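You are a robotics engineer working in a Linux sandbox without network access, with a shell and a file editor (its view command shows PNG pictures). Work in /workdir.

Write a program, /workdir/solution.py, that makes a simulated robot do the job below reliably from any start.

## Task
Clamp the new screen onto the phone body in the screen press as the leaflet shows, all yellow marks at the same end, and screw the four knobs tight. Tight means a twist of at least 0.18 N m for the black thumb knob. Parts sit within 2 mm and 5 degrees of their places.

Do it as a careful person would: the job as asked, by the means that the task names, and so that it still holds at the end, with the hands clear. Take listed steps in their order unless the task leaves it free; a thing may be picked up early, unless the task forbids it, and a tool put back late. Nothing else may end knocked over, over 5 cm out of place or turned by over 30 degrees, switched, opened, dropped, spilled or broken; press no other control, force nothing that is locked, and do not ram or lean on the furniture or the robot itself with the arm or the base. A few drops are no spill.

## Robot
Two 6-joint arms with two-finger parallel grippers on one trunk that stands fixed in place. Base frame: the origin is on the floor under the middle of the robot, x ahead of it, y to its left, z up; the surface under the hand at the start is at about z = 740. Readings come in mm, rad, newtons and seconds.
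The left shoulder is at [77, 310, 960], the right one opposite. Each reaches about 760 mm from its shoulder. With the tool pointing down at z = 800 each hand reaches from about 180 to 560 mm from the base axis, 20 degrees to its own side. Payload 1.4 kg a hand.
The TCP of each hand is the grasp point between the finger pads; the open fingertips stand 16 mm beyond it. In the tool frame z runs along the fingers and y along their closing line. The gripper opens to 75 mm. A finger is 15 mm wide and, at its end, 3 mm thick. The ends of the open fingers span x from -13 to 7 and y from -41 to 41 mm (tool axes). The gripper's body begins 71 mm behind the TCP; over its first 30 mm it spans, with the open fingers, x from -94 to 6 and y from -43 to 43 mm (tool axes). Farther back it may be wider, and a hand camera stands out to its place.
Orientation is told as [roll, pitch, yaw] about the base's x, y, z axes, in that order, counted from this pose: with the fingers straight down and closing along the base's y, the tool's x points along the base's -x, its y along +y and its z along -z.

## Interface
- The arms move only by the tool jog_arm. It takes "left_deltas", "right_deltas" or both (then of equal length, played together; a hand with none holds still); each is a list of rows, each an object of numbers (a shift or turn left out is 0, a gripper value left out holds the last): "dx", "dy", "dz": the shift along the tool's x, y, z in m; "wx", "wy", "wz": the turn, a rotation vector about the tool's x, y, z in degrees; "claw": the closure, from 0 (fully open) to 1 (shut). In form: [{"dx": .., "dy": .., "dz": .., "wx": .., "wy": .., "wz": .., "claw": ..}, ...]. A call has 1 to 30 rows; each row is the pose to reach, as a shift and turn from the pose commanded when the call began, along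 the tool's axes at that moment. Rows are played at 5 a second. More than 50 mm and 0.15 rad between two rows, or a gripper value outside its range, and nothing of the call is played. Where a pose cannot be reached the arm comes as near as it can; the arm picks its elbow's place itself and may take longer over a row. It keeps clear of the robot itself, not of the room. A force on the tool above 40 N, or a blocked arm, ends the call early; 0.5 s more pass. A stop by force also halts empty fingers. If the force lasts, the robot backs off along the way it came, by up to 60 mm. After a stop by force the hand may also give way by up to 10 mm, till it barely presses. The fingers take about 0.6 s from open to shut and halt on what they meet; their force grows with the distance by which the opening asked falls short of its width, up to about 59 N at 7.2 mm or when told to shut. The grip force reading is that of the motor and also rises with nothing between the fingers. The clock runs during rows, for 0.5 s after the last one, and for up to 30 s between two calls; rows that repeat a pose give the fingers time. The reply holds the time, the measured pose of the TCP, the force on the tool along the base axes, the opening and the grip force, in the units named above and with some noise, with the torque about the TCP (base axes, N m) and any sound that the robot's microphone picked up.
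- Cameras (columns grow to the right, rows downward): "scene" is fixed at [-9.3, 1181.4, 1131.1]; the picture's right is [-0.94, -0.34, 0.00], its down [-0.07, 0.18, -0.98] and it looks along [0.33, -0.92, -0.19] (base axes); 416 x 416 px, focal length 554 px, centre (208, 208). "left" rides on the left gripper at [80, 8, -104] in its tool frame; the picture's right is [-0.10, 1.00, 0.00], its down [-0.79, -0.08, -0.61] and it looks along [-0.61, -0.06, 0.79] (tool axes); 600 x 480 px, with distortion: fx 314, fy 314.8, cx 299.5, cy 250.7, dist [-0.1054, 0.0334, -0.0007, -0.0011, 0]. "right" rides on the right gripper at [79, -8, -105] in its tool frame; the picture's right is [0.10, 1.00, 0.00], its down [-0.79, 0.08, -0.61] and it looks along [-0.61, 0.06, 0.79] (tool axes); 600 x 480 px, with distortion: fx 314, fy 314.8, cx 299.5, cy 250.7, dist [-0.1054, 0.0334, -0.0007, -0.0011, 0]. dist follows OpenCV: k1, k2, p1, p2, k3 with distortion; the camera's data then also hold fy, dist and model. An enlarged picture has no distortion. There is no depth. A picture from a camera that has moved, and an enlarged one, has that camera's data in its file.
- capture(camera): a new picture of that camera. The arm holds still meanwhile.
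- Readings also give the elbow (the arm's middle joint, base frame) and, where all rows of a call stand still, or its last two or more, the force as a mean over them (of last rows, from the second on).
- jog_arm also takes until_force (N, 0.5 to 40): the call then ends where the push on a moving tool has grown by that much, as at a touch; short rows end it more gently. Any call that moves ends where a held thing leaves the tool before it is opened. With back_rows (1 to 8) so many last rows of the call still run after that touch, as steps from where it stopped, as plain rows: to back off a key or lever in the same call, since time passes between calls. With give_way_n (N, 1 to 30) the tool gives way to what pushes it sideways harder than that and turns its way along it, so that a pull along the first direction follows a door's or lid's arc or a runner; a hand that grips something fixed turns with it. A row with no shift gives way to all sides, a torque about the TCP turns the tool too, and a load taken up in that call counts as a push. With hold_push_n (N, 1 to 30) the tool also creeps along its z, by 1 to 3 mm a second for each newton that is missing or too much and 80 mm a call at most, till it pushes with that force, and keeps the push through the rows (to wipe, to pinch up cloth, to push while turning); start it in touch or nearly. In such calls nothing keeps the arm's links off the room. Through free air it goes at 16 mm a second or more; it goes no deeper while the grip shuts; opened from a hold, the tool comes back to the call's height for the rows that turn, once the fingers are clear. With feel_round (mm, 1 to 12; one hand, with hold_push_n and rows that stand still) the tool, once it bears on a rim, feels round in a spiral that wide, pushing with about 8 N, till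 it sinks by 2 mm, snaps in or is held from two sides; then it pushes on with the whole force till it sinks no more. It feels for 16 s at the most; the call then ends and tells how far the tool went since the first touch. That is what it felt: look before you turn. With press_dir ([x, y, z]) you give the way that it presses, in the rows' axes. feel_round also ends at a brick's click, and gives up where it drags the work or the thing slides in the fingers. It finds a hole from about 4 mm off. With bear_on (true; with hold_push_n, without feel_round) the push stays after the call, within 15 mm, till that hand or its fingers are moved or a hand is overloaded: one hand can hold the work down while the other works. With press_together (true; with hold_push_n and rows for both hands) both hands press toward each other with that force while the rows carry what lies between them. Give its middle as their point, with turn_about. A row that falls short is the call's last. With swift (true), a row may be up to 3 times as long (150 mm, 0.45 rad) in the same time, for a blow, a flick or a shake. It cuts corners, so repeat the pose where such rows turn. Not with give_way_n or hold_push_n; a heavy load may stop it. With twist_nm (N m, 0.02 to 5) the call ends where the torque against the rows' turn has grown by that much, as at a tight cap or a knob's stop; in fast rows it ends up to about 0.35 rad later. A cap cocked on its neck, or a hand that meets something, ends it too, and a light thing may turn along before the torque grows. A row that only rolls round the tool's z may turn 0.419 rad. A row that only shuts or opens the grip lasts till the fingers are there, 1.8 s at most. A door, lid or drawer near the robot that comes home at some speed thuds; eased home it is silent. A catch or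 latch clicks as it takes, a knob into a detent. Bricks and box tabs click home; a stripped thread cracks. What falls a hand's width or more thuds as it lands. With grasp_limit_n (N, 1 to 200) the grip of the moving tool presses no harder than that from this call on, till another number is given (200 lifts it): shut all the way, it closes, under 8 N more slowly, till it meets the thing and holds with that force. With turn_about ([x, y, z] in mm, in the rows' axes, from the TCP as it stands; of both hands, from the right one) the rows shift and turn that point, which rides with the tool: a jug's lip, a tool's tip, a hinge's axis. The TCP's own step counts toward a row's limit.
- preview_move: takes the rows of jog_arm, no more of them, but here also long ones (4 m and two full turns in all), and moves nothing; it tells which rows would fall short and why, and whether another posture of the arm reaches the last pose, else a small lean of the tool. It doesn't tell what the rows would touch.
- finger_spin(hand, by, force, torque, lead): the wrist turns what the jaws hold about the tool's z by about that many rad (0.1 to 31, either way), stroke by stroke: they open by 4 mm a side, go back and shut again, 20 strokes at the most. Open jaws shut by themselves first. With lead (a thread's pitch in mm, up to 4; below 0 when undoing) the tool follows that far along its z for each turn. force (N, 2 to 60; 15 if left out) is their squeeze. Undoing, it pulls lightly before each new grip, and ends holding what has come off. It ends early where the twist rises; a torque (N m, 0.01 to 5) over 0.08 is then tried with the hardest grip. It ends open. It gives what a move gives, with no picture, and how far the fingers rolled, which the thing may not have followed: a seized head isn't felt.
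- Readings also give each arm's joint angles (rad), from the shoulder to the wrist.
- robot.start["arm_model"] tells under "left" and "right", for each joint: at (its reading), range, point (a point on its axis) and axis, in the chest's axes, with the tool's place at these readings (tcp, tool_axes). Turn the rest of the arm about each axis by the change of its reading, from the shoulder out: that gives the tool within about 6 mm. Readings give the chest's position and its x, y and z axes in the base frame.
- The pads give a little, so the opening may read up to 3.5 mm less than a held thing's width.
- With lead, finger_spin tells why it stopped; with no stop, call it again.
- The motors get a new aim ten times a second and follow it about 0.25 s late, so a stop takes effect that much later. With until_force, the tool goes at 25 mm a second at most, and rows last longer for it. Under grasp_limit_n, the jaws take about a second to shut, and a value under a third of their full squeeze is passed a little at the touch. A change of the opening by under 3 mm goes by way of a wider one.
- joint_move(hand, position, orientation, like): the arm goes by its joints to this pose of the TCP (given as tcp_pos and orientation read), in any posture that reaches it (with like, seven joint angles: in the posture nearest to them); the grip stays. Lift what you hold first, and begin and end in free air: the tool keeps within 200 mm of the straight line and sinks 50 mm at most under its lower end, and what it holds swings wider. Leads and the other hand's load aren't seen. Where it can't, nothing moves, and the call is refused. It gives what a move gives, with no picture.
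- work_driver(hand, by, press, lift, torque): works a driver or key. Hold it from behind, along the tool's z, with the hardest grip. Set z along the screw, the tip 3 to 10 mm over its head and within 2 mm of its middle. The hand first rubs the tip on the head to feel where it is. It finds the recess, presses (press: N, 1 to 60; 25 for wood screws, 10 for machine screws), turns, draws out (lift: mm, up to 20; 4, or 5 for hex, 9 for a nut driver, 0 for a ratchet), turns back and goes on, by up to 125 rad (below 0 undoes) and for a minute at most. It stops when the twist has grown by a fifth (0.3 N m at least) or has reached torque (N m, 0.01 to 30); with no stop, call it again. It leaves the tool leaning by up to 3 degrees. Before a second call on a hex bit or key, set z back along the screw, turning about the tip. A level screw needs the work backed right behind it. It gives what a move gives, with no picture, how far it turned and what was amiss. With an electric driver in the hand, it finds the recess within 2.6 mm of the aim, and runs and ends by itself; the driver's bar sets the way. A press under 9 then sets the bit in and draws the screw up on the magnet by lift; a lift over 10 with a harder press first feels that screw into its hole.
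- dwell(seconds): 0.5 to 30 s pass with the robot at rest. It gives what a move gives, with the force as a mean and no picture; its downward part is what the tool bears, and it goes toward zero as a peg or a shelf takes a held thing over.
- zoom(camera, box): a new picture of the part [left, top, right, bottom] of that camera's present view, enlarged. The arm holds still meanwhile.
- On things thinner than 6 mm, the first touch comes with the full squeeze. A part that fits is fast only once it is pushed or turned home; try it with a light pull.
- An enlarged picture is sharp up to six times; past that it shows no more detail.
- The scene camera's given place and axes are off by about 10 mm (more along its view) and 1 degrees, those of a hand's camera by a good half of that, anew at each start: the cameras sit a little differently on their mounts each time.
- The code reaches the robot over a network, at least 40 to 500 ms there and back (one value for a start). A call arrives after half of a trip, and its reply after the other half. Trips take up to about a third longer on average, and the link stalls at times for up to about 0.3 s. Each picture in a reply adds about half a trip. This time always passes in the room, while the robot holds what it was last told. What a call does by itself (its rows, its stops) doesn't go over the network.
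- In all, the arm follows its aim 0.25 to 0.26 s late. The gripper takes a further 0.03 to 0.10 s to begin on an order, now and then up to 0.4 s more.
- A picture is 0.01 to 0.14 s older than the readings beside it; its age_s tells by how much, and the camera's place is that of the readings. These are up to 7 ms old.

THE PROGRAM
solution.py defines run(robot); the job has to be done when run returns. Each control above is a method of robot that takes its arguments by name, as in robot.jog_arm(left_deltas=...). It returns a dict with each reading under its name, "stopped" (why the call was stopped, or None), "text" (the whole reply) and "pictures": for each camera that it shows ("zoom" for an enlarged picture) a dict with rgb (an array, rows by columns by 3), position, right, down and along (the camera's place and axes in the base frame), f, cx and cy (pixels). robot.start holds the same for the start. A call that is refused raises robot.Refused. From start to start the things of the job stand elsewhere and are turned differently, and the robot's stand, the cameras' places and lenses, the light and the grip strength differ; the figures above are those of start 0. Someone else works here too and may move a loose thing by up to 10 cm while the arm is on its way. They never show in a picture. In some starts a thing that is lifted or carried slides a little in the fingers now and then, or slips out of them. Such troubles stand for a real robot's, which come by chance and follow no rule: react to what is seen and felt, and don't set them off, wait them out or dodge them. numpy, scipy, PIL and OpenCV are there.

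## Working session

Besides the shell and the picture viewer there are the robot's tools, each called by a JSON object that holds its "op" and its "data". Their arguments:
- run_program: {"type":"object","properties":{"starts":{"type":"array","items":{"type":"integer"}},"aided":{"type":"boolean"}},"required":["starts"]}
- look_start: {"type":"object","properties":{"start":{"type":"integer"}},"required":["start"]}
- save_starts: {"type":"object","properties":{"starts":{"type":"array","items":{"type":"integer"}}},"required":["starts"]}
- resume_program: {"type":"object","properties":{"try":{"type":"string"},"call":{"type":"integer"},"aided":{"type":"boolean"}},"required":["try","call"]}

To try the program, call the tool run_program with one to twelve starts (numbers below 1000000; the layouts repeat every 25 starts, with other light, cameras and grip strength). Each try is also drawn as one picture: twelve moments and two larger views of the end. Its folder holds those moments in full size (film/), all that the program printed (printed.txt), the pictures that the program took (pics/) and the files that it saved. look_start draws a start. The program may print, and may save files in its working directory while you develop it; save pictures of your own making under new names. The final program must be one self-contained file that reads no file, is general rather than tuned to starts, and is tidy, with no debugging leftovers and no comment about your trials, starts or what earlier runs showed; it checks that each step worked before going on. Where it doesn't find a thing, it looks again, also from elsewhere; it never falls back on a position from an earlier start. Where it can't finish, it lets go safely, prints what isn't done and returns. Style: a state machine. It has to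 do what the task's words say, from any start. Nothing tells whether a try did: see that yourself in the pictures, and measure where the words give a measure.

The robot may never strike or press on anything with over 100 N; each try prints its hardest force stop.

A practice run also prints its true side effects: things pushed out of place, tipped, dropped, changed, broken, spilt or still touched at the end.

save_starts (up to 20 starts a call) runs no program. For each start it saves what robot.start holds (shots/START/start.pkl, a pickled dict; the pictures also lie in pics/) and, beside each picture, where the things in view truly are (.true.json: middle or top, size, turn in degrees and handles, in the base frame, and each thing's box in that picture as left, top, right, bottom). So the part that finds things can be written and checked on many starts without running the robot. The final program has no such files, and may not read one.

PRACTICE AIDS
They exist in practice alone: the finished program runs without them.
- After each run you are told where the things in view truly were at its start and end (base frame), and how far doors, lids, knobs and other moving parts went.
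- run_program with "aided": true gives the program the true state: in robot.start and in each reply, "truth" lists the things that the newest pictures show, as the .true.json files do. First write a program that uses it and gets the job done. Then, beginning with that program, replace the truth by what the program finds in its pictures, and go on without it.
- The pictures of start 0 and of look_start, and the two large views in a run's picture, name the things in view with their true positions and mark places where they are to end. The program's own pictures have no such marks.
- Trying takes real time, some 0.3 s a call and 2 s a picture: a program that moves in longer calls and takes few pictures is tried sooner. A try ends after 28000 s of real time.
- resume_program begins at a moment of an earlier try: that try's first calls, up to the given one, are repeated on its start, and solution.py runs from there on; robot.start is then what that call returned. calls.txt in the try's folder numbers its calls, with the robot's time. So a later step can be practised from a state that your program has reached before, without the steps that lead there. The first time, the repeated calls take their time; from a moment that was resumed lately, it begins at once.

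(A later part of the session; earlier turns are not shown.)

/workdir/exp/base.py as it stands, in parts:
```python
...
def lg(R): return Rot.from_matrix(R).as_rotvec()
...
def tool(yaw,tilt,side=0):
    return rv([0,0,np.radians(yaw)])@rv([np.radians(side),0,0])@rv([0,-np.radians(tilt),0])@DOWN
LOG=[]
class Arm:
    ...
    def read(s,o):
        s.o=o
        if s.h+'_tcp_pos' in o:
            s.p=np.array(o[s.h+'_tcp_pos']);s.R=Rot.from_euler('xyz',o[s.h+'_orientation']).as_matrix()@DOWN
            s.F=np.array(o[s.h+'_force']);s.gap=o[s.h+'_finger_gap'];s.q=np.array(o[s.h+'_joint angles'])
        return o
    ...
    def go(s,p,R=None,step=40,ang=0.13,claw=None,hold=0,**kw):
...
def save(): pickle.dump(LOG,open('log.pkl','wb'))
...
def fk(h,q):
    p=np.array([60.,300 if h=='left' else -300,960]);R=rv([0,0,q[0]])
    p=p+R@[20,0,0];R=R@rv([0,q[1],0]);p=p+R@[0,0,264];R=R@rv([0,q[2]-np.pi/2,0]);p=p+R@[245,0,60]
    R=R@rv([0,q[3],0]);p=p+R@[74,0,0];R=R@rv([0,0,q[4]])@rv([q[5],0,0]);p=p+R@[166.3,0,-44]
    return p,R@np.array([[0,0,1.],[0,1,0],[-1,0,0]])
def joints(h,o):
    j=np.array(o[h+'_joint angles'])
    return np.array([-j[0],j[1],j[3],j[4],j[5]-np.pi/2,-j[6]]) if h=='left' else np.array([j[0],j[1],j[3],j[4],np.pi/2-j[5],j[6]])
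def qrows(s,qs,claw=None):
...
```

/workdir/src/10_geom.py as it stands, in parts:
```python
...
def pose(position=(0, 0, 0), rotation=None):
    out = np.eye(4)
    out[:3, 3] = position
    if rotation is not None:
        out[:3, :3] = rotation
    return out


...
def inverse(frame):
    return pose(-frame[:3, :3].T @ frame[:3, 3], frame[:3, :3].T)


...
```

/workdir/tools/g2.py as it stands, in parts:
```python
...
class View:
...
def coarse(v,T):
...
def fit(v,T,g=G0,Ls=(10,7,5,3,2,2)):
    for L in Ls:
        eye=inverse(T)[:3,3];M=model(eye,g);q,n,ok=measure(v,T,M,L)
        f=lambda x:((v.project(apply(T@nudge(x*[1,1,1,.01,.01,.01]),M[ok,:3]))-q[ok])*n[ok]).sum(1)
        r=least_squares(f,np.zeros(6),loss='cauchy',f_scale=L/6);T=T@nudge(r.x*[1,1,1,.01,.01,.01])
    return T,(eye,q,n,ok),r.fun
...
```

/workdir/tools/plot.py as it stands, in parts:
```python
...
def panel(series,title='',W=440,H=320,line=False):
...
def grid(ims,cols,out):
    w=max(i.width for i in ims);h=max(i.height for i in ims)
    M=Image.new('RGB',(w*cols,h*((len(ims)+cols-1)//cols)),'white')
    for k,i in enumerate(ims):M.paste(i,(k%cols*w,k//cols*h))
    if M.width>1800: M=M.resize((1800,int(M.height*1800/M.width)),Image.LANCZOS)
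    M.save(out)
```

```bash
cd /workdir; cat > tools/a4.py <<'E'
import sys;sys.path.insert(0,'tools')
from g2 import *
from plot import *
exec(open('exp/base.py').read())
ims=[]
for f in sorted(glob.glob('runs/008*/log.pkl')):
    E=[e for e in pickle.load(open(f,'rb')) if e['kind']=='pic'];T=None
    for e in E:
        v=View(e['pic']);B=pose((538,100,760))
        T,m,r=fit(v,coarse(v,inverse(v.pose)@B) if T is None else inverse(v.pose)@Bv,Ls=(10,6,3,2,2));Bv=v.pose@T
        if e is E[0]: M=inverse(v.pose)@pose(e['p'],e['R'])
        e['true']=B@inverse(T)@M
    for j in range(6):
        S=[e for e in E if e['j']==j];q=S[0]['qm'];p,R=fk('left',q);p1,R1=fk('left',q+np.eye(6)[j]*1e-4);d=(p1-p)/1e-4;n=np.linalg.norm(d)
        k=np.arange(len(S));tr=np.array([e['true'][:3,3]-S[0]['true'][:3,3] for e in S]);rd=np.array([e['p']-S[0]['p'] for e in S])
        off=np.linalg.norm(tr-np.outer(tr@d/n,d/n),axis=1)
        ims.append(panel([(k,tr@d/n),(k,rd@d/n),(k,np.array([e['qc'][j]-q[j] for e in S])*n),(k,off)],f'j{j+1} mm: red true, blue read, green cmd, orange off-axis',line=True))
grid(ims,3,'/tmp/m1.png')
E
python3 tools/a4.py
```

```text
(no output)
```

View /tmp/m1.png

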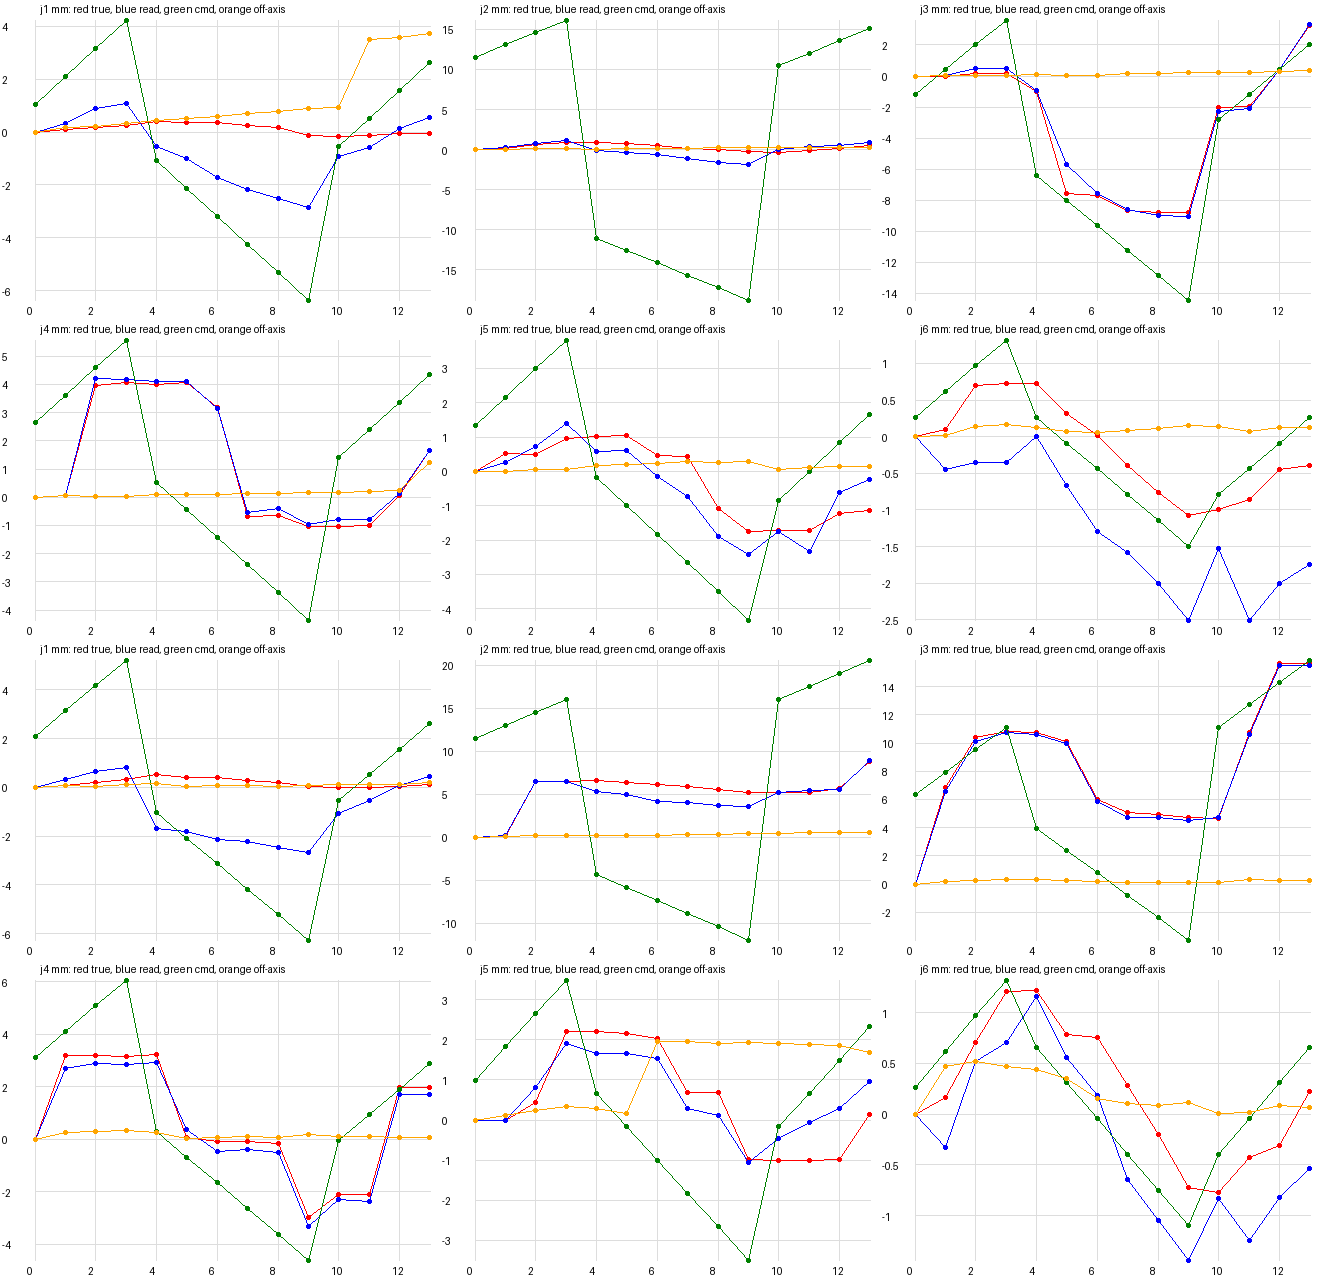

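```bash
cd /workdir
cat > exp/e5.py <<'E'
def run(robot):
    L=Arm(robot,'left');R=Arm(robot,'right')
    R.go([580,-320,860],tool(0,25),hold=2)
    L.go([540,80,880],tool(-20,22),hold=2)
    rng=np.random.default_rng(0)
    q0={a.h:joints(a.h,a.o) for a in (L,R)}
    W=np.array([0,0,0,1,1,0]);Rd=np.array([.4,.55,-1,.45,.5,.5]);D=np.array([10,45,-35,25,20,20])
    J=np.eye(6)
    tests={}
    for A in (30,-30,50,-50,80): tests[f'w{A}']=[W*A]*2+[W*0]*2
    tests['wd']=[W*k for k in (35,-28,22,-17,13,-9,6,0)]
    tests['wd2']=[W*k for k in (30,30,-22,-22,15,15,-9,-9,0)]
    tests['wk']=[W*k for k in (-30,40,0,0)]
    for A in (120,-120): tests[f'r{A}']=[Rd*A]*2+[W*0]*2
    tests['j2']=[-J[1]*70]*2+[W*0]*2
    tests['j3']=[-J[2]*70]*2+[W*0]*2
    tests['dith']=[D*k for k in (.5,1,-.85,.7,-.58,.46,-.35,.25,-.15,0,0)]
    for name,pat in tests.items():
      for k in range(10):
        kw={};rec={}
        for a in (L,R):
            qc=q0[a.h]+rng.uniform(-.004,.004,6)*(pat[0]!=0)
            kw[a.h+'_deltas']=qrows(a,[qc+p*1e-3 for p in pat]);rec[a.h]=qc
        o=robot.jog_arm(**kw)
        for a in (L,R):
            a.read(o);LOG.append(dict(kind=name,h=a.h,qc=rec[a.h],q=joints(a.h,o),p=a.p,R=a.R))
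    save()
E
cat exp/base.py exp/e5.py > solution.py
```

```text
(no output)
```

{"op": "run_program", "data": {"starts": [12,13], "aided": true}}

```text
start 12: the program ran to its end; ended at 250 s after 132 calls; force stops 0; side effects: none; picture: runs/009_start12/film.png
truly, at the start (base frame, mm): red silicone pad middle [600.0, 230.0, 757.0], turned -90.0 degrees; purple phone body middle [600.0, 328.0, 758.0], turned -90.0 degrees; new black screen middle [600.0, -30.0, 756.0], turned -90.0 degrees; padded press plate middle [600.0, -128.0, 760.0], turned -90.0 degrees; blue clamp bar middle [495.0, 339.0, 753.0], turned -95.0 degrees; blue clamp bar middle [410.0, 288.0, 753.0], turned 117.0 degrees; white nylon collar middle [429.0, -34.0, 752.0], turned 131.0 degrees; white nylon collar middle [412.0, 47.0, 752.0], turned 0.0 degrees; white nylon collar middle [549.0, -213.0, 752.0], turned -5.0 degrees; white nylon collar middle [337.0, -202.0, 744.0], turned -85.0 degrees; black thumb knob middle [356.0, -7.0, 747.0], turned -65.0 degrees; black thumb knob middle [304.0, -14.0, 747.0], turned -87.0 degrees; black thumb knob middle [326.0, -87.0, 747.0], turned -174.0 degrees; black thumb knob middle [385.0, -137.0, 752.0], turned -113.0 degrees; screen press base middle [538.0, 100.0, 779.0], turned -90.0 degrees; beige work board middle [538.0, 100.0, 747.0], turned -90.0 degrees
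truly, at the end (base frame, mm): red silicone pad middle [600.0, 230.0, 757.0], turned -90.0 degrees; purple phone body middle [600.0, 328.0, 758.0], turned -90.0 degrees; new black screen middle [600.0, -30.0, 756.0], turned -90.0 degrees; padded press plate middle [600.0, -128.0, 760.0], turned -90.0 degrees; blue clamp bar middle [495.0, 339.0, 753.0], turned -95.0 degrees; blue clamp bar middle [410.0, 288.0, 753.0], turned 117.0 degrees; white nylon collar middle [429.0, -34.0, 752.0], turned 131.0 degrees; white nylon collar middle [412.0, 47.0, 752.0], turned 0.0 degrees; white nylon collar middle [549.0, -213.0, 752.0], turned -5.0 degrees; black thumb knob middle [356.0, -7.0, 747.0], turned -65.0 degrees; black thumb knob middle [304.0, -14.0, 747.0], turned -87.0 degrees; black thumb knob middle [326.0, -87.0, 747.0], turned -174.0 degrees; black thumb knob middle [385.0, -137.0, 752.0], turned -113.0 degrees; screen press base middle [538.0, 100.0, 779.0], turned -90.0 degrees; beige work board middle [538.0, 100.0, 747.0], turned -90.0 degrees; screen press leaflet middle [812.0, 86.0, 873.0], turned -86.0 degrees

start 13: the program ran to its end; ended at 255 s after 132 calls; force stops 0; side effects: none; picture: runs/009_start13/film.png
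truly, at the start (base frame, mm): red silicone pad middle [600.0, 230.0, 757.0], turned -90.0 degrees; purple phone body middle [600.0, 328.0, 758.0], turned -90.0 degrees; new black screen middle [600.0, -30.0, 756.0], turned -90.0 degrees; padded press plate middle [600.0, -128.0, 760.0], turned -90.0 degrees; blue clamp bar middle [460.0, 334.0, 753.0], turned -5.0 degrees; blue clamp bar middle [303.0, 234.0, 745.0], turned 50.0 degrees; white nylon collar middle [371.0, 104.0, 744.0], turned -165.0 degrees; white nylon collar middle [661.0, 42.0, 752.0], turned -83.0 degrees; white nylon collar middle [320.0, -201.0, 744.0], turned 75.0 degrees; white nylon collar middle [394.0, -19.0, 747.0], turned -87.0 degrees; black thumb knob middle [377.0, 53.0, 747.0], turned 92.0 degrees; black thumb knob middle [460.0, -14.0, 755.0], turned 86.0 degrees; black thumb knob middle [337.0, -135.0, 747.0], turned 53.0 degrees; black thumb knob middle [427.0, -195.0, 755.0], turned 56.0 degrees; screen press base middle [538.0, 100.0, 779.0], turned -90.0 degrees; beige work board middle [538.0, 100.0, 747.0], turned -90.0 degrees
truly, at the end (base frame, mm): red silicone pad middle [600.0, 230.0, 757.0], turned -90.0 degrees; purple phone body middle [600.0, 328.0, 758.0], turned -90.0 degrees; new black screen middle [600.0, -30.0, 756.0], turned -90.0 degrees; padded press plate middle [600.0, -128.0, 760.0], turned -90.0 degrees; blue clamp bar middle [460.0, 334.0, 753.0], turned -5.0 degrees; blue clamp bar middle [303.0, 234.0, 745.0], turned 50.0 degrees; white nylon collar middle [371.0, 104.0, 744.0], turned -165.0 degrees; white nylon collar middle [661.0, 42.0, 752.0], turned -83.0 degrees; white nylon collar middle [320.0, -201.0, 744.0], turned 75.0 degrees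; white nylon collar middle [394.0, -19.0, 747.0], turned -87.0 degrees; black thumb knob middle [377.0, 53.0, 747.0], turned 92.0 degrees; black thumb knob middle [460.0, -14.0, 755.0], turned 86.0 degrees; black thumb knob middle [337.0, -135.0, 747.0], turned 53.0 degrees; black thumb knob middle [427.0, -195.0, 755.0], turned 56.0 degrees; screen press base middle [538.0, 100.0, 779.0], turned -90.0 degrees; beige work board middle [538.0, 100.0, 747.0], turned -90.0 degrees
```

```bash
cd /workdir; cat > tools/a5.py <<'E'
import sys,glob
exec(open('exp/base.py').read())
np.set_printoptions(precision=1,floatmode='fixed')
def fuse(h,q,p,R):
    p0,R0=fk(h,q);J=np.array([np.r_[fk(h,q+d*1e-5)[0]-p0,lg(fk(h,q+d*1e-5)[1]@R0.T)]/1e-5 for d in np.eye(6)]).T
    w=1/np.array([.1]*3+[6e-4]*3)
    return q+np.linalg.lstsq(np.vstack([J*w[:,None],np.eye(6)/6e-4]),np.r_[np.r_[p-p0,lg(R@R0.T)]*w,np.zeros(6)],rcond=None)[0]
Ls=[pickle.load(open(f,'rb')) for f in sorted(glob.glob(sys.argv[1]+'_*/log.pkl'))]
for name in dict.fromkeys(e['kind'] for e in Ls[0]):
    for L in Ls:
      for h in('left','right'):
        E=np.array([e['qc']-fuse(h,e['q'],e['p'],e['R']) for e in L if e['kind']==name and e['h']==h])[1:]*1e3
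        print(name.ljust(6),h[0],'mean',E.mean(0),'sd',E.std(0))
E
python3 tools/a5.py runs/009
```

```text
Traceback (most recent call last):
  File "/workdir/tools/a5.py", line 12, in <module>
    E=np.array([e['qc']-fuse(h,e['q'],e['p'],e['R']) for e in L if e['kind']==name and e['h']==h])[1:]*1e3
                ~^^^^^^
KeyError: 'qc'
```

```bash
cd /workdir && ls . exp tools src runs
```

```text
.:
exp
pics
runs
shots
solution.py
src
start0
tools

exp:
base.py
e1.py
e2.py
e3.py
e4.py
e5.py

runs:
002_start1
004_start1
004_start12
005_start0
006_start0
006_start1
006_start2
006_start3
007_start1
007_start12
007_start13
007_start24
008_start12
008_start13
009_start12
009_start13

src:
10_geom.py

tools:
a1.py
a2.py
a3.py
a4.py
a5.py
g1.py
g2.py
g3.py
g4.py
g5.py
kin.py
kin0.py
layouts.py
mont.py
plot.py
```

```bash
cd /workdir && cat exp/base.py && cat exp/e5.py && cat tools/a5.py
```

```text
import numpy as np, pickle, time
from scipy.spatial.transform import Rotation as Rot
np.set_printoptions(precision=2,suppress=True,linewidth=170)
def rv(v): return Rot.from_rotvec(v).as_matrix()
def lg(R): return Rot.from_matrix(R).as_rotvec()
DOWN=np.diag([-1.,1,-1])
def tool(yaw,tilt,side=0):
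    return rv([0,0,np.radians(yaw)])@rv([np.radians(side),0,0])@rv([0,-np.radians(tilt),0])@DOWN
LOG=[]
class Arm:
    def __init__(s,robot,h):
        s.r=robot;s.h=h;s.read(robot.start);s.cp=s.p.copy();s.cR=s.R.copy()
    def read(s,o):
        s.o=o
        if s.h+'_tcp_pos' in o:
            s.p=np.array(o[s.h+'_tcp_pos']);s.R=Rot.from_euler('xyz',o[s.h+'_orientation']).as_matrix()@DOWN
            s.F=np.array(o[s.h+'_force']);s.gap=o[s.h+'_finger_gap'];s.q=np.array(o[s.h+'_joint angles'])
        return o
    def rows(s,p,R,step=40,ang=0.13,claw=None,hold=0):
        d=s.cR.T@(np.array(p,float)-s.cp);w=lg(s.cR.T@R)
        n=int(max(1,np.ceil(np.linalg.norm(d)/step),np.ceil(np.linalg.norm(w)/ang)))
        rows=[]
        for i in list(range(1,n+1))+[n]*hold:
            r=dict(zip(('dx','dy','dz','wx','wy','wz'),map(float,np.r_[d/1000,np.degrees(w)]*i/n)))
            if claw is not None: r['claw']=claw
            rows.append(r)
        return rows
    def go(s,p,R=None,step=40,ang=0.13,claw=None,hold=0,**kw):
        R=s.cR if R is None else R
        t=time.time()
        o=s.r.jog_arm(**{s.h+'_deltas':s.rows(p,R,step,ang,claw,hold)},**kw)
        s.dt=time.time()-t
        s.cp=np.array(p,float);s.cR=R
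        s.read(o)
        LOG.append(dict(kind='move',h=s.h,cp=s.cp,cR=s.cR,o={k:v for k,v in o.items() if k!='pictures'}))
        return o
    def show(s,tag=''):
        print(tag,s.h,'t %.1f'%s.o['t'],'cmd',s.cp,'err',s.p-s.cp,'ang',np.degrees(lg(s.R@s.cR.T)),'F',s.F,'gap',s.gap,s.o['stopped'] or '')
    def pic(s,tag='',cam=None,box=None):
        t=time.time()
        cam=cam or s.h
        o=s.r.zoom(camera=cam,box=box) if box else s.r.capture(camera=cam)
        s.dt=time.time()-t
        pic=o['pictures']['zoom' if box else cam]
        LOG.append(dict(kind='pic',tag=tag,h=s.h,cam=cam,box=box,p=s.p,R=s.R,q=s.q,gap=s.gap,pic=dict(pic),o={k:v for k,v in o.items() if k!='pictures'}))
        return o
    def scene(s,P,r,tag=''):
        p=s.r.start['pictures']['scene']
        d=np.array(P,float)-p['position'];z=d@p['along']
        c=np.array([p['cx']+p['f']*(d@p['right'])/z,p['cy']+p['f']*(d@p['down'])/z]);h=p['f']*r/z
        box=[int(max(0,c[0]-h)),int(max(0,c[1]-h)),int(min(416,c[0]+h)),int(min(416,c[1]+h))]
        return s.pic(tag,'scene',box)
def save(): pickle.dump(LOG,open('log.pkl','wb'))
def ik(h,p,R):
    y0=300 if h=='left' else -300
    W=np.array(p,float)-166.3*R[:,2]-44*R[:,0]-[60,y0,960]
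    a=np.arctan2(W[1],W[0]); e=np.array([np.cos(a),np.sin(a),0]); n=np.array([-e[1],e[0],0])
    z=R[:,2]; b=np.arcsin(np.clip(z@n,-1,1))
    pitch=np.arctan2(-z[2],z@e)
    r=W@e-20-74*np.cos(pitch); hgt=W[2]+74*np.sin(pitch)
    D=np.hypot(r,hgt); L1=264;L2=np.hypot(245,60)
    Dc=min(D,L1+L2-1e-6)
    q2=np.pi/2-np.arctan2(hgt,r)-np.arccos(np.clip((L1**2+Dc**2-L2**2)/(2*L1*Dc),-1,1))
    q3=np.pi-np.arccos(np.clip((L1**2+L2**2-Dc**2)/(2*L1*L2),-1,1))+np.arctan2(60,245)
    q4=pitch-(q2+q3-np.pi/2)
    u=np.cos(pitch)*e-np.array([0,0,np.sin(pitch)]); x0=np.cross(n,u)
    q6=np.arctan2(np.cross(x0,R[:,0])@z,x0@R[:,0])
    return np.array([a,q2,q3,q4,b,q6])
def fk(h,q):
    p=np.array([60.,300 if h=='left' else -300,960]);R=rv([0,0,q[0]])
    p=p+R@[20,0,0];R=R@rv([0,q[1],0]);p=p+R@[0,0,264];R=R@rv([0,q[2]-np.pi/2,0]);p=p+R@[245,0,60]
    R=R@rv([0,q[3],0]);p=p+R@[74,0,0];R=R@rv([0,0,q[4]])@rv([q[5],0,0]);p=p+R@[166.3,0,-44]
    return p,R@np.array([[0,0,1.],[0,1,0],[-1,0,0]])
def joints(h,o):
    j=np.array(o[h+'_joint angles'])
    return np.array([-j[0],j[1],j[3],j[4],j[5]-np.pi/2,-j[6]]) if h=='left' else np.array([j[0],j[1],j[3],j[4],np.pi/2-j[5],j[6]])
def qrows(s,qs,claw=None):
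    rows=[]
    for q in qs:
        p,R=fk(s.h,q)
        r=dict(zip(('dx','dy','dz','wx','wy','wz'),map(float,np.r_[s.cR.T@(p-s.cp)/1000,np.degrees(lg(s.cR.T@R))])))
        if claw is not None: r['claw']=claw
        rows.append(r)
    s.cp,s.cR=p,R
    return rows
def run(robot):
    L=Arm(robot,'left');R=Arm(robot,'right')
    R.go([580,-320,860],tool(0,25),hold=2)
    L.go([540,80,880],tool(-20,22),hold=2)
    rng=np.random.default_rng(0)
    q0={a.h:joints(a.h,a.o) for a in (L,R)}
    W=np.array([0,0,0,1,1,0]);Rd=np.array([.4,.55,-1,.45,.5,.5]);D=np.array([10,45,-35,25,20,20])
    J=np.eye(6)
    tests={}
    for A in (30,-30,50,-50,80): tests[f'w{A}']=[W*A]*2+[W*0]*2
    tests['wd']=[W*k for k in (35,-28,22,-17,13,-9,6,0)]
    tests['wd2']=[W*k for k in (30,30,-22,-22,15,15,-9,-9,0)]
    tests['wk']=[W*k for k in (-30,40,0,0)]
    for A in (120,-120): tests[f'r{A}']=[Rd*A]*2+[W*0]*2
    tests['j2']=[-J[1]*70]*2+[W*0]*2
    tests['j3']=[-J[2]*70]*2+[W*0]*2
    tests['dith']=[D*k for k in (.5,1,-.85,.7,-.58,.46,-.35,.25,-.15,0,0)]
    for name,pat in tests.items():
      for k in range(10):
        kw={};rec={}
        for a in (L,R):
            qc=q0[a.h]+rng.uniform(-.004,.004,6)*(pat[0]!=0)
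            kw[a.h+'_deltas']=qrows(a,[qc+p*1e-3 for p in pat]);rec[a.h]=qc
        o=robot.jog_arm(**kw)
        for a in (L,R):
            a.read(o);LOG.append(dict(kind=name,h=a.h,qc=rec[a.h],q=joints(a.h,o),p=a.p,R=a.R))
    save()
import sys,glob
exec(open('exp/base.py').read())
np.set_printoptions(precision=1,floatmode='fixed')
def fuse(h,q,p,R):
    p0,R0=fk(h,q);J=np.array([np.r_[fk(h,q+d*1e-5)[0]-p0,lg(fk(h,q+d*1e-5)[1]@R0.T)]/1e-5 for d in np.eye(6)]).T
    w=1/np.array([.1]*3+[6e-4]*3)
    return q+np.linalg.lstsq(np.vstack([J*w[:,None],np.eye(6)/6e-4]),np.r_[np.r_[p-p0,lg(R@R0.T)]*w,np.zeros(6)],rcond=None)[0]
Ls=[pickle.load(open(f,'rb')) for f in sorted(glob.glob(sys.argv[1]+'_*/log.pkl'))]
for name in dict.fromkeys(e['kind'] for e in Ls[0]):
    for L in Ls:
      for h in('left','right'):
        E=np.array([e['qc']-fuse(h,e['q'],e['p'],e['R']) for e in L if e['kind']==name and e['h']==h])[1:]*1e3
        print(name.ljust(6),h[0],'mean',E.mean(0),'sd',E.std(0))
```

```bash
cd /workdir && cat src/10_geom.py && cat tools/g2.py && cat tools/plot.py && cat tools/mont.py
```

```text
# ---------------------------------------------------------------- geometry

EX, EY, EZ = np.eye(3)
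FINGERS_DOWN = np.diag([-1.0, 1.0, -1.0])


def rot(vector):
    return cv2.Rodrigues(np.asarray(vector, float))[0]


def rot_vector(matrix):
    return Rotation.from_matrix(matrix).as_rotvec()


def pose(position=(0, 0, 0), rotation=None):
    out = np.eye(4)
    out[:3, 3] = position
    if rotation is not None:
        out[:3, :3] = rotation
    return out


def nudge(twist):
    """The pose of a shift (mm) and a rotation vector (rad)."""
    return pose(twist[:3], rot(twist[3:]))


def twist_of(frame):
    return np.r_[frame[:3, 3], rot_vector(frame[:3, :3])]


def inverse(frame):
    return pose(-frame[:3, :3].T @ frame[:3, 3], frame[:3, :3].T)


def apply(frame, points):
    return np.asarray(points, float) @ frame[:3, :3].T + frame[:3, 3]


def shifted(frame, shift):
    return pose(frame[:3, 3] + shift, frame[:3, :3])


def unit(vectors):
    vectors = np.asarray(vectors, float)
    return vectors / np.maximum(np.linalg.norm(vectors, axis=-1, keepdims=True), 1e-9)


def wrap(angle, period=2 * np.pi):
    return (angle + period / 2) % period - period / 2


def heading(vector):
    return np.arctan2(vector[1], vector[0])


def level(position, yaw=0.0):
    return pose(position, rot(EZ * yaw))


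def tool_rotation(yaw, lean):
    """Closing line level, the fingers leaning by `lean` toward the direction `yaw`."""
    return rot(EZ * yaw) @ rot(-EY * lean) @ FINGERS_DOWN

import pickle,sys,glob,numpy as np,cv2
from scipy.spatial.transform import Rotation
from scipy.optimize import least_squares
from scipy.ndimage import gaussian_filter1d
exec(open('src/10_geom.py').read())
np.set_printoptions(precision=2,suppress=True,linewidth=170)
class View:
    def __init__(s,p):
        s.rgb=p['rgb'].astype(np.float32);s.f=np.array([p['f'],p.get('fy',p['f'])]);s.c=np.array([p['cx'],p['cy']])-0.5;s.d=np.array(p.get('dist',np.zeros(5)))
        s.pose=pose(p['position'],np.array([p['right'],p['down'],p['along']]).T)
        u,_,v=np.linalg.svd(s.pose[:3,:3]);s.pose[:3,:3]=u@v
    def project(s,P):
        xy=P[...,:2]/np.maximum(P[...,2:],1);x,y=xy[...,0],xy[...,1];r=x*x+y*y;k1,k2,p1,p2,k3=s.d
        g=1+r*(k1+r*(k2+r*k3))
        return np.stack([x*g+2*p1*x*y+p2*(r+2*x*x),y*g+p1*(r+2*y*y)+2*p2*x*y],-1)*s.f+s.c
    def sample(s,uv):
        uv=uv.astype(np.float32);return cv2.remap(s.rgb,uv[...,0],uv[...,1],cv2.INTER_CUBIC,borderMode=cv2.BORDER_REPLICATE)
    def inside(s,uv,m):
        h,w=s.rgb.shape[:2];return (uv[...,0]>m)&(uv[...,0]<w-1-m)&(uv[...,1]>m)&(uv[...,1]<h-1-m)
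def seg(a,b,out,kind,n):
    a,b=np.array(a,float),np.array(b,float);t=np.linspace(0,1,n)[:,None]
    return np.c_[a+(b-a)*t,np.tile(unit(b-a),(n,1)),np.tile(out,(n,1)),np.full(n,kind)]
G0=dict(a=62,b=29.5,sx=33,sy=47,sh=50,px=50,py=33,ex=65.5,x1=72.2,x2=86.35,th=10.5,sr=3,pr=3,W=62,ze=0,thy=11)
def model(eye,g):
    S=[]
    for s in (-1,1):
        z=-g['thy'] if s*eye[1]>62 else g['ze'];S.append(seg((-80,g['W']*s,z),(80,g['W']*s,z),(0,s,0),0,40))
        z=-g['th'] if s*eye[0]>88 else 0
        if s<0:S.append(seg((88*s,-54,z),(88*s,54,z),(s,0,0),0,30))
        S.append(seg((-56,g['b']*s,0),(56,g['b']*s,0),(0,s,0),2,30));S.append(seg((g['a']*s,-24,0),(g['a']*s,24,0),(s,0,0),2,14))
    S.append(seg((g['x1'],-56,0),(g['x1'],56,0),(-1,0,0),1,30));S.append(seg((g['x2'],-56,0),(g['x2'],56,0),(1,0,0),1,30))
    def cyl(c,r,z0,z1,kind,top=False):
        c=np.r_[c,0];v=unit((c-eye)*[1,1,0]);n=np.cross(EZ,v)
        for s in(-1,1):S.append(seg(c+s*r*n+z0*EZ,c+s*r*n+z1*EZ,s*n,kind,8))
        if top:
            P=c+v*(r-.6)+g['sh']*EZ;S.append(seg(P-.3*n,P+.3*n,v+EZ,kind,3))
    for s in(-1,1):
        cyl((g['ex']*s,0),g['pr'],6,17,4)
        for t in(-1,1):cyl((g['sx']*s,g['sy']*t),g['sr'],35,48,3,True);cyl((g['px']*s,g['py']*t),g['pr'],6,17,4)
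    return np.vstack(S)
def measure(v,T,M,L):
    uv=v.project(apply(T,M[:,:3]));t=unit(v.project(apply(T,M[:,:3]+.1*M[:,3:6]))-uv);n=np.c_[-t[:,1],t[:,0]]
    n*=np.sign(((v.project(apply(T,M[:,:3]+.1*M[:,6:9]))-uv)*n).sum(1))[:,None]
    k=np.arange(-L-4,L+4.1,.5)
    pr=sum(v.sample(uv[:,None]+k[None,:,None]*n[:,None]+j*t[:,None]) for j in(-1.5,-.5,.5,1.5))/4
    d=gaussian_filter1d(pr,1.6,1,order=1)*2;d2=-gaussian_filter1d(pr,2.4,1,order=2).mean(2)*6
    sc=np.choose(M[:,9].astype(int)[:,None],[d.mean(2),-(d@[.5,.5,-1]),d2,np.linalg.norm(d,axis=2)/1.7,-d.mean(2)])[:,7:-7];k=k[7:-7]
    pk=(sc[:,1:-1]>sc[:,:-2])&(sc[:,1:-1]>=sc[:,2:])
    i=np.argmax(sc[:,1:-1]*pk*np.exp(-.5*(k[1:-1]/L)**2),1)+1;r=np.arange(len(i))
    a,b,c=sc[r,i-1],sc[r,i],sc[r,i+1];off=k[i]+.25*(a-c)/np.minimum(a-2*b+c,-1e-6)
    ok=(b>2.5)&pk[r,i-1]&v.inside(uv,4)&(apply(T,M[:,:3])[:,2]>30)
    return uv+off[:,None]*n,n,ok
def coarse(v,T):
    M=model(inverse(T)[:3,3],G0);M=M[M[:,9]<2]
    im=cv2.GaussianBlur(v.rgb,(0,0),v.f[0]/200);lum=im.mean(2);ye=(im@[.5,.5,-1])/(lum+20)
    best=(-1e9,)
    g=np.radians(np.arange(-9,9.1,.5));W=np.array([(a,b,0) for a in g for b in g]);Rs=Rotation.from_rotvec(W).as_matrix()
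    for roll in np.radians([-8,-5,-2.5,0,2.5,5,8]):
      for dz in(-12,0,12):
        T1=nudge([0,0,dz,0,0,roll])@T;val=[]
        for s in(-1,1):
            uv=v.project(np.einsum('kij,nj->kni',Rs,apply(T1,M[:,:3]+s*3*M[:,6:9])));ok=v.inside(uv,1);uv=np.where(ok[...,None],uv,0).astype(int)
            val.append((ye[uv[...,1],uv[...,0]],ok))
        sc=(np.clip((val[1][0]-val[0][0])*np.where(M[:,9]==0,1,-1),-.3,.3)*val[0][1]*val[1][1]).sum(1);k=sc.argmax()
        if sc[k]>best[0]:best=(sc[k],pose((0,0,0),Rs[k])@T1)
    return best[1]
def fit(v,T,g=G0,Ls=(10,7,5,3,2,2)):
    for L in Ls:
        eye=inverse(T)[:3,3];M=model(eye,g);q,n,ok=measure(v,T,M,L)
        f=lambda x:((v.project(apply(T@nudge(x*[1,1,1,.01,.01,.01]),M[ok,:3]))-q[ok])*n[ok]).sum(1)
        r=least_squares(f,np.zeros(6),loss='cauchy',f_scale=L/6);T=T@nudge(r.x*[1,1,1,.01,.01,.01])
    return T,(eye,q,n,ok),r.fun
if __name__=='__main__':
  out=[];ims=[]
  for f in sorted(glob.glob('runs/007*/log.pkl')):
    print(f)
    for e in pickle.load(open(f,'rb')):
        if e['kind']=='pic' and e['tag']=='base':
            v=View(e['pic']);B=pose((538,100,760))
            T,m,r=fit(v,coarse(v,inverse(v.pose)@B) if not e['box'] else T)
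            C=B@inverse(T);Tt=pose(e['p'],e['R']);Tr=C@inverse(v.pose)@Tt
            if not e['box']:print(e['h'],'n',(abs(r)<.7).sum(),'%.2f'%np.median(abs(r)),'cam',C[:3,3]-v.pose[:3,3],'tcp',Tr[:3,3]-Tt[:3,3],'ang',np.degrees(rot_vector(C[:3,:3]@v.pose[:3,:3].T)),'tool',np.degrees(rot_vector(Tt[:3,:3].T@Tr[:3,:3])))
            out.append((f,e,T,m))
            if not e['box'] and '24' in f:
                im=e['pic']['rgb'].copy()
                for u in v.project(apply(T,model(m[0],G0)[:,:3])).round().astype(int):
                    if 0<=u[0]<600 and 0<=u[1]<480: im[u[1],u[0]]=(0,255,0)
                ims.append(im)
  pickle.dump(out,open('/tmp/fits.pkl','wb'))
  cv2.imwrite('/tmp/m1.png',np.vstack([np.hstack(ims[i:i+3]) for i in (3,6)])[...,::-1])
import numpy as np
from PIL import Image,ImageDraw
COL=['red','blue','green','orange','purple','black','cyan','brown']
def panel(series,title='',W=440,H=320,line=False):
    im=Image.new('RGB',(W,H),'white');d=ImageDraw.Draw(im)
    X=np.concatenate([s[0] for s in series]);Y=np.concatenate([s[1] for s in series])
    x0,x1,y0,y1=X.min(),X.max()+1e-9,Y.min(),Y.max()+1e-9
    fx=lambda x:35+(x-x0)/(x1-x0)*(W-45); fy=lambda y:H-20-(y-y0)/(y1-y0)*(H-40)
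    def ticks(a,b):
        s=10**np.floor(np.log10((b-a)/4)); s*= 5 if (b-a)/s>25 else 2 if (b-a)/s>10 else 1
        return np.arange(np.ceil(a/s)*s,b,s)
    for t in ticks(x0,x1): d.line([fx(t),20,fx(t),H-20],fill='#ddd');d.text((fx(t)-8,H-15),'%g'%round(t,6),fill='black')
    for t in ticks(y0,y1): d.line([35,fy(t),W-10,fy(t)],fill='#ddd');d.text((2,fy(t)-5),'%g'%round(t,6),fill='black')
    for k,(x,y) in enumerate(series):
        for a,b in zip(x,y): d.ellipse([fx(a)-2,fy(b)-2,fx(a)+2,fy(b)+2],fill=COL[k%8])
        if line and len(x)>1: d.line([(fx(a),fy(b)) for a,b in zip(x,y)],fill=COL[k%8])
    d.text((40,3),title,fill='black');return im
def grid(ims,cols,out):
    w=max(i.width for i in ims);h=max(i.height for i in ims)
    M=Image.new('RGB',(w*cols,h*((len(ims)+cols-1)//cols)),'white')
    for k,i in enumerate(ims):M.paste(i,(k%cols*w,k//cols*h))
    if M.width>1800: M=M.resize((1800,int(M.height*1800/M.width)),Image.LANCZOS)
    M.save(out)
import sys,glob
from PIL import Image, ImageDraw
out=sys.argv[1]; cols=int(sys.argv[2]); fs=sys.argv[3:]
ims=[Image.open(f).convert('RGB') for f in fs]
w=max(i.width for i in ims); h=max(i.height for i in ims)
rows=(len(ims)+cols-1)//cols
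M=Image.new('RGB',(w*cols,h*rows))
for k,i in enumerate(ims):
    M.paste(i,((k%cols)*w,(k//cols)*h)); ImageDraw.Draw(M).text(((k%cols)*w+3,(k//cols)*h+3),'/'.join(fs[k].split('/')[-3:]).replace('pics/',''),fill=(0,255,0))
if M.width>1800: M=M.resize((1800,int(M.height*1800/M.width)),Image.LANCZOS)
M.save(out)
```

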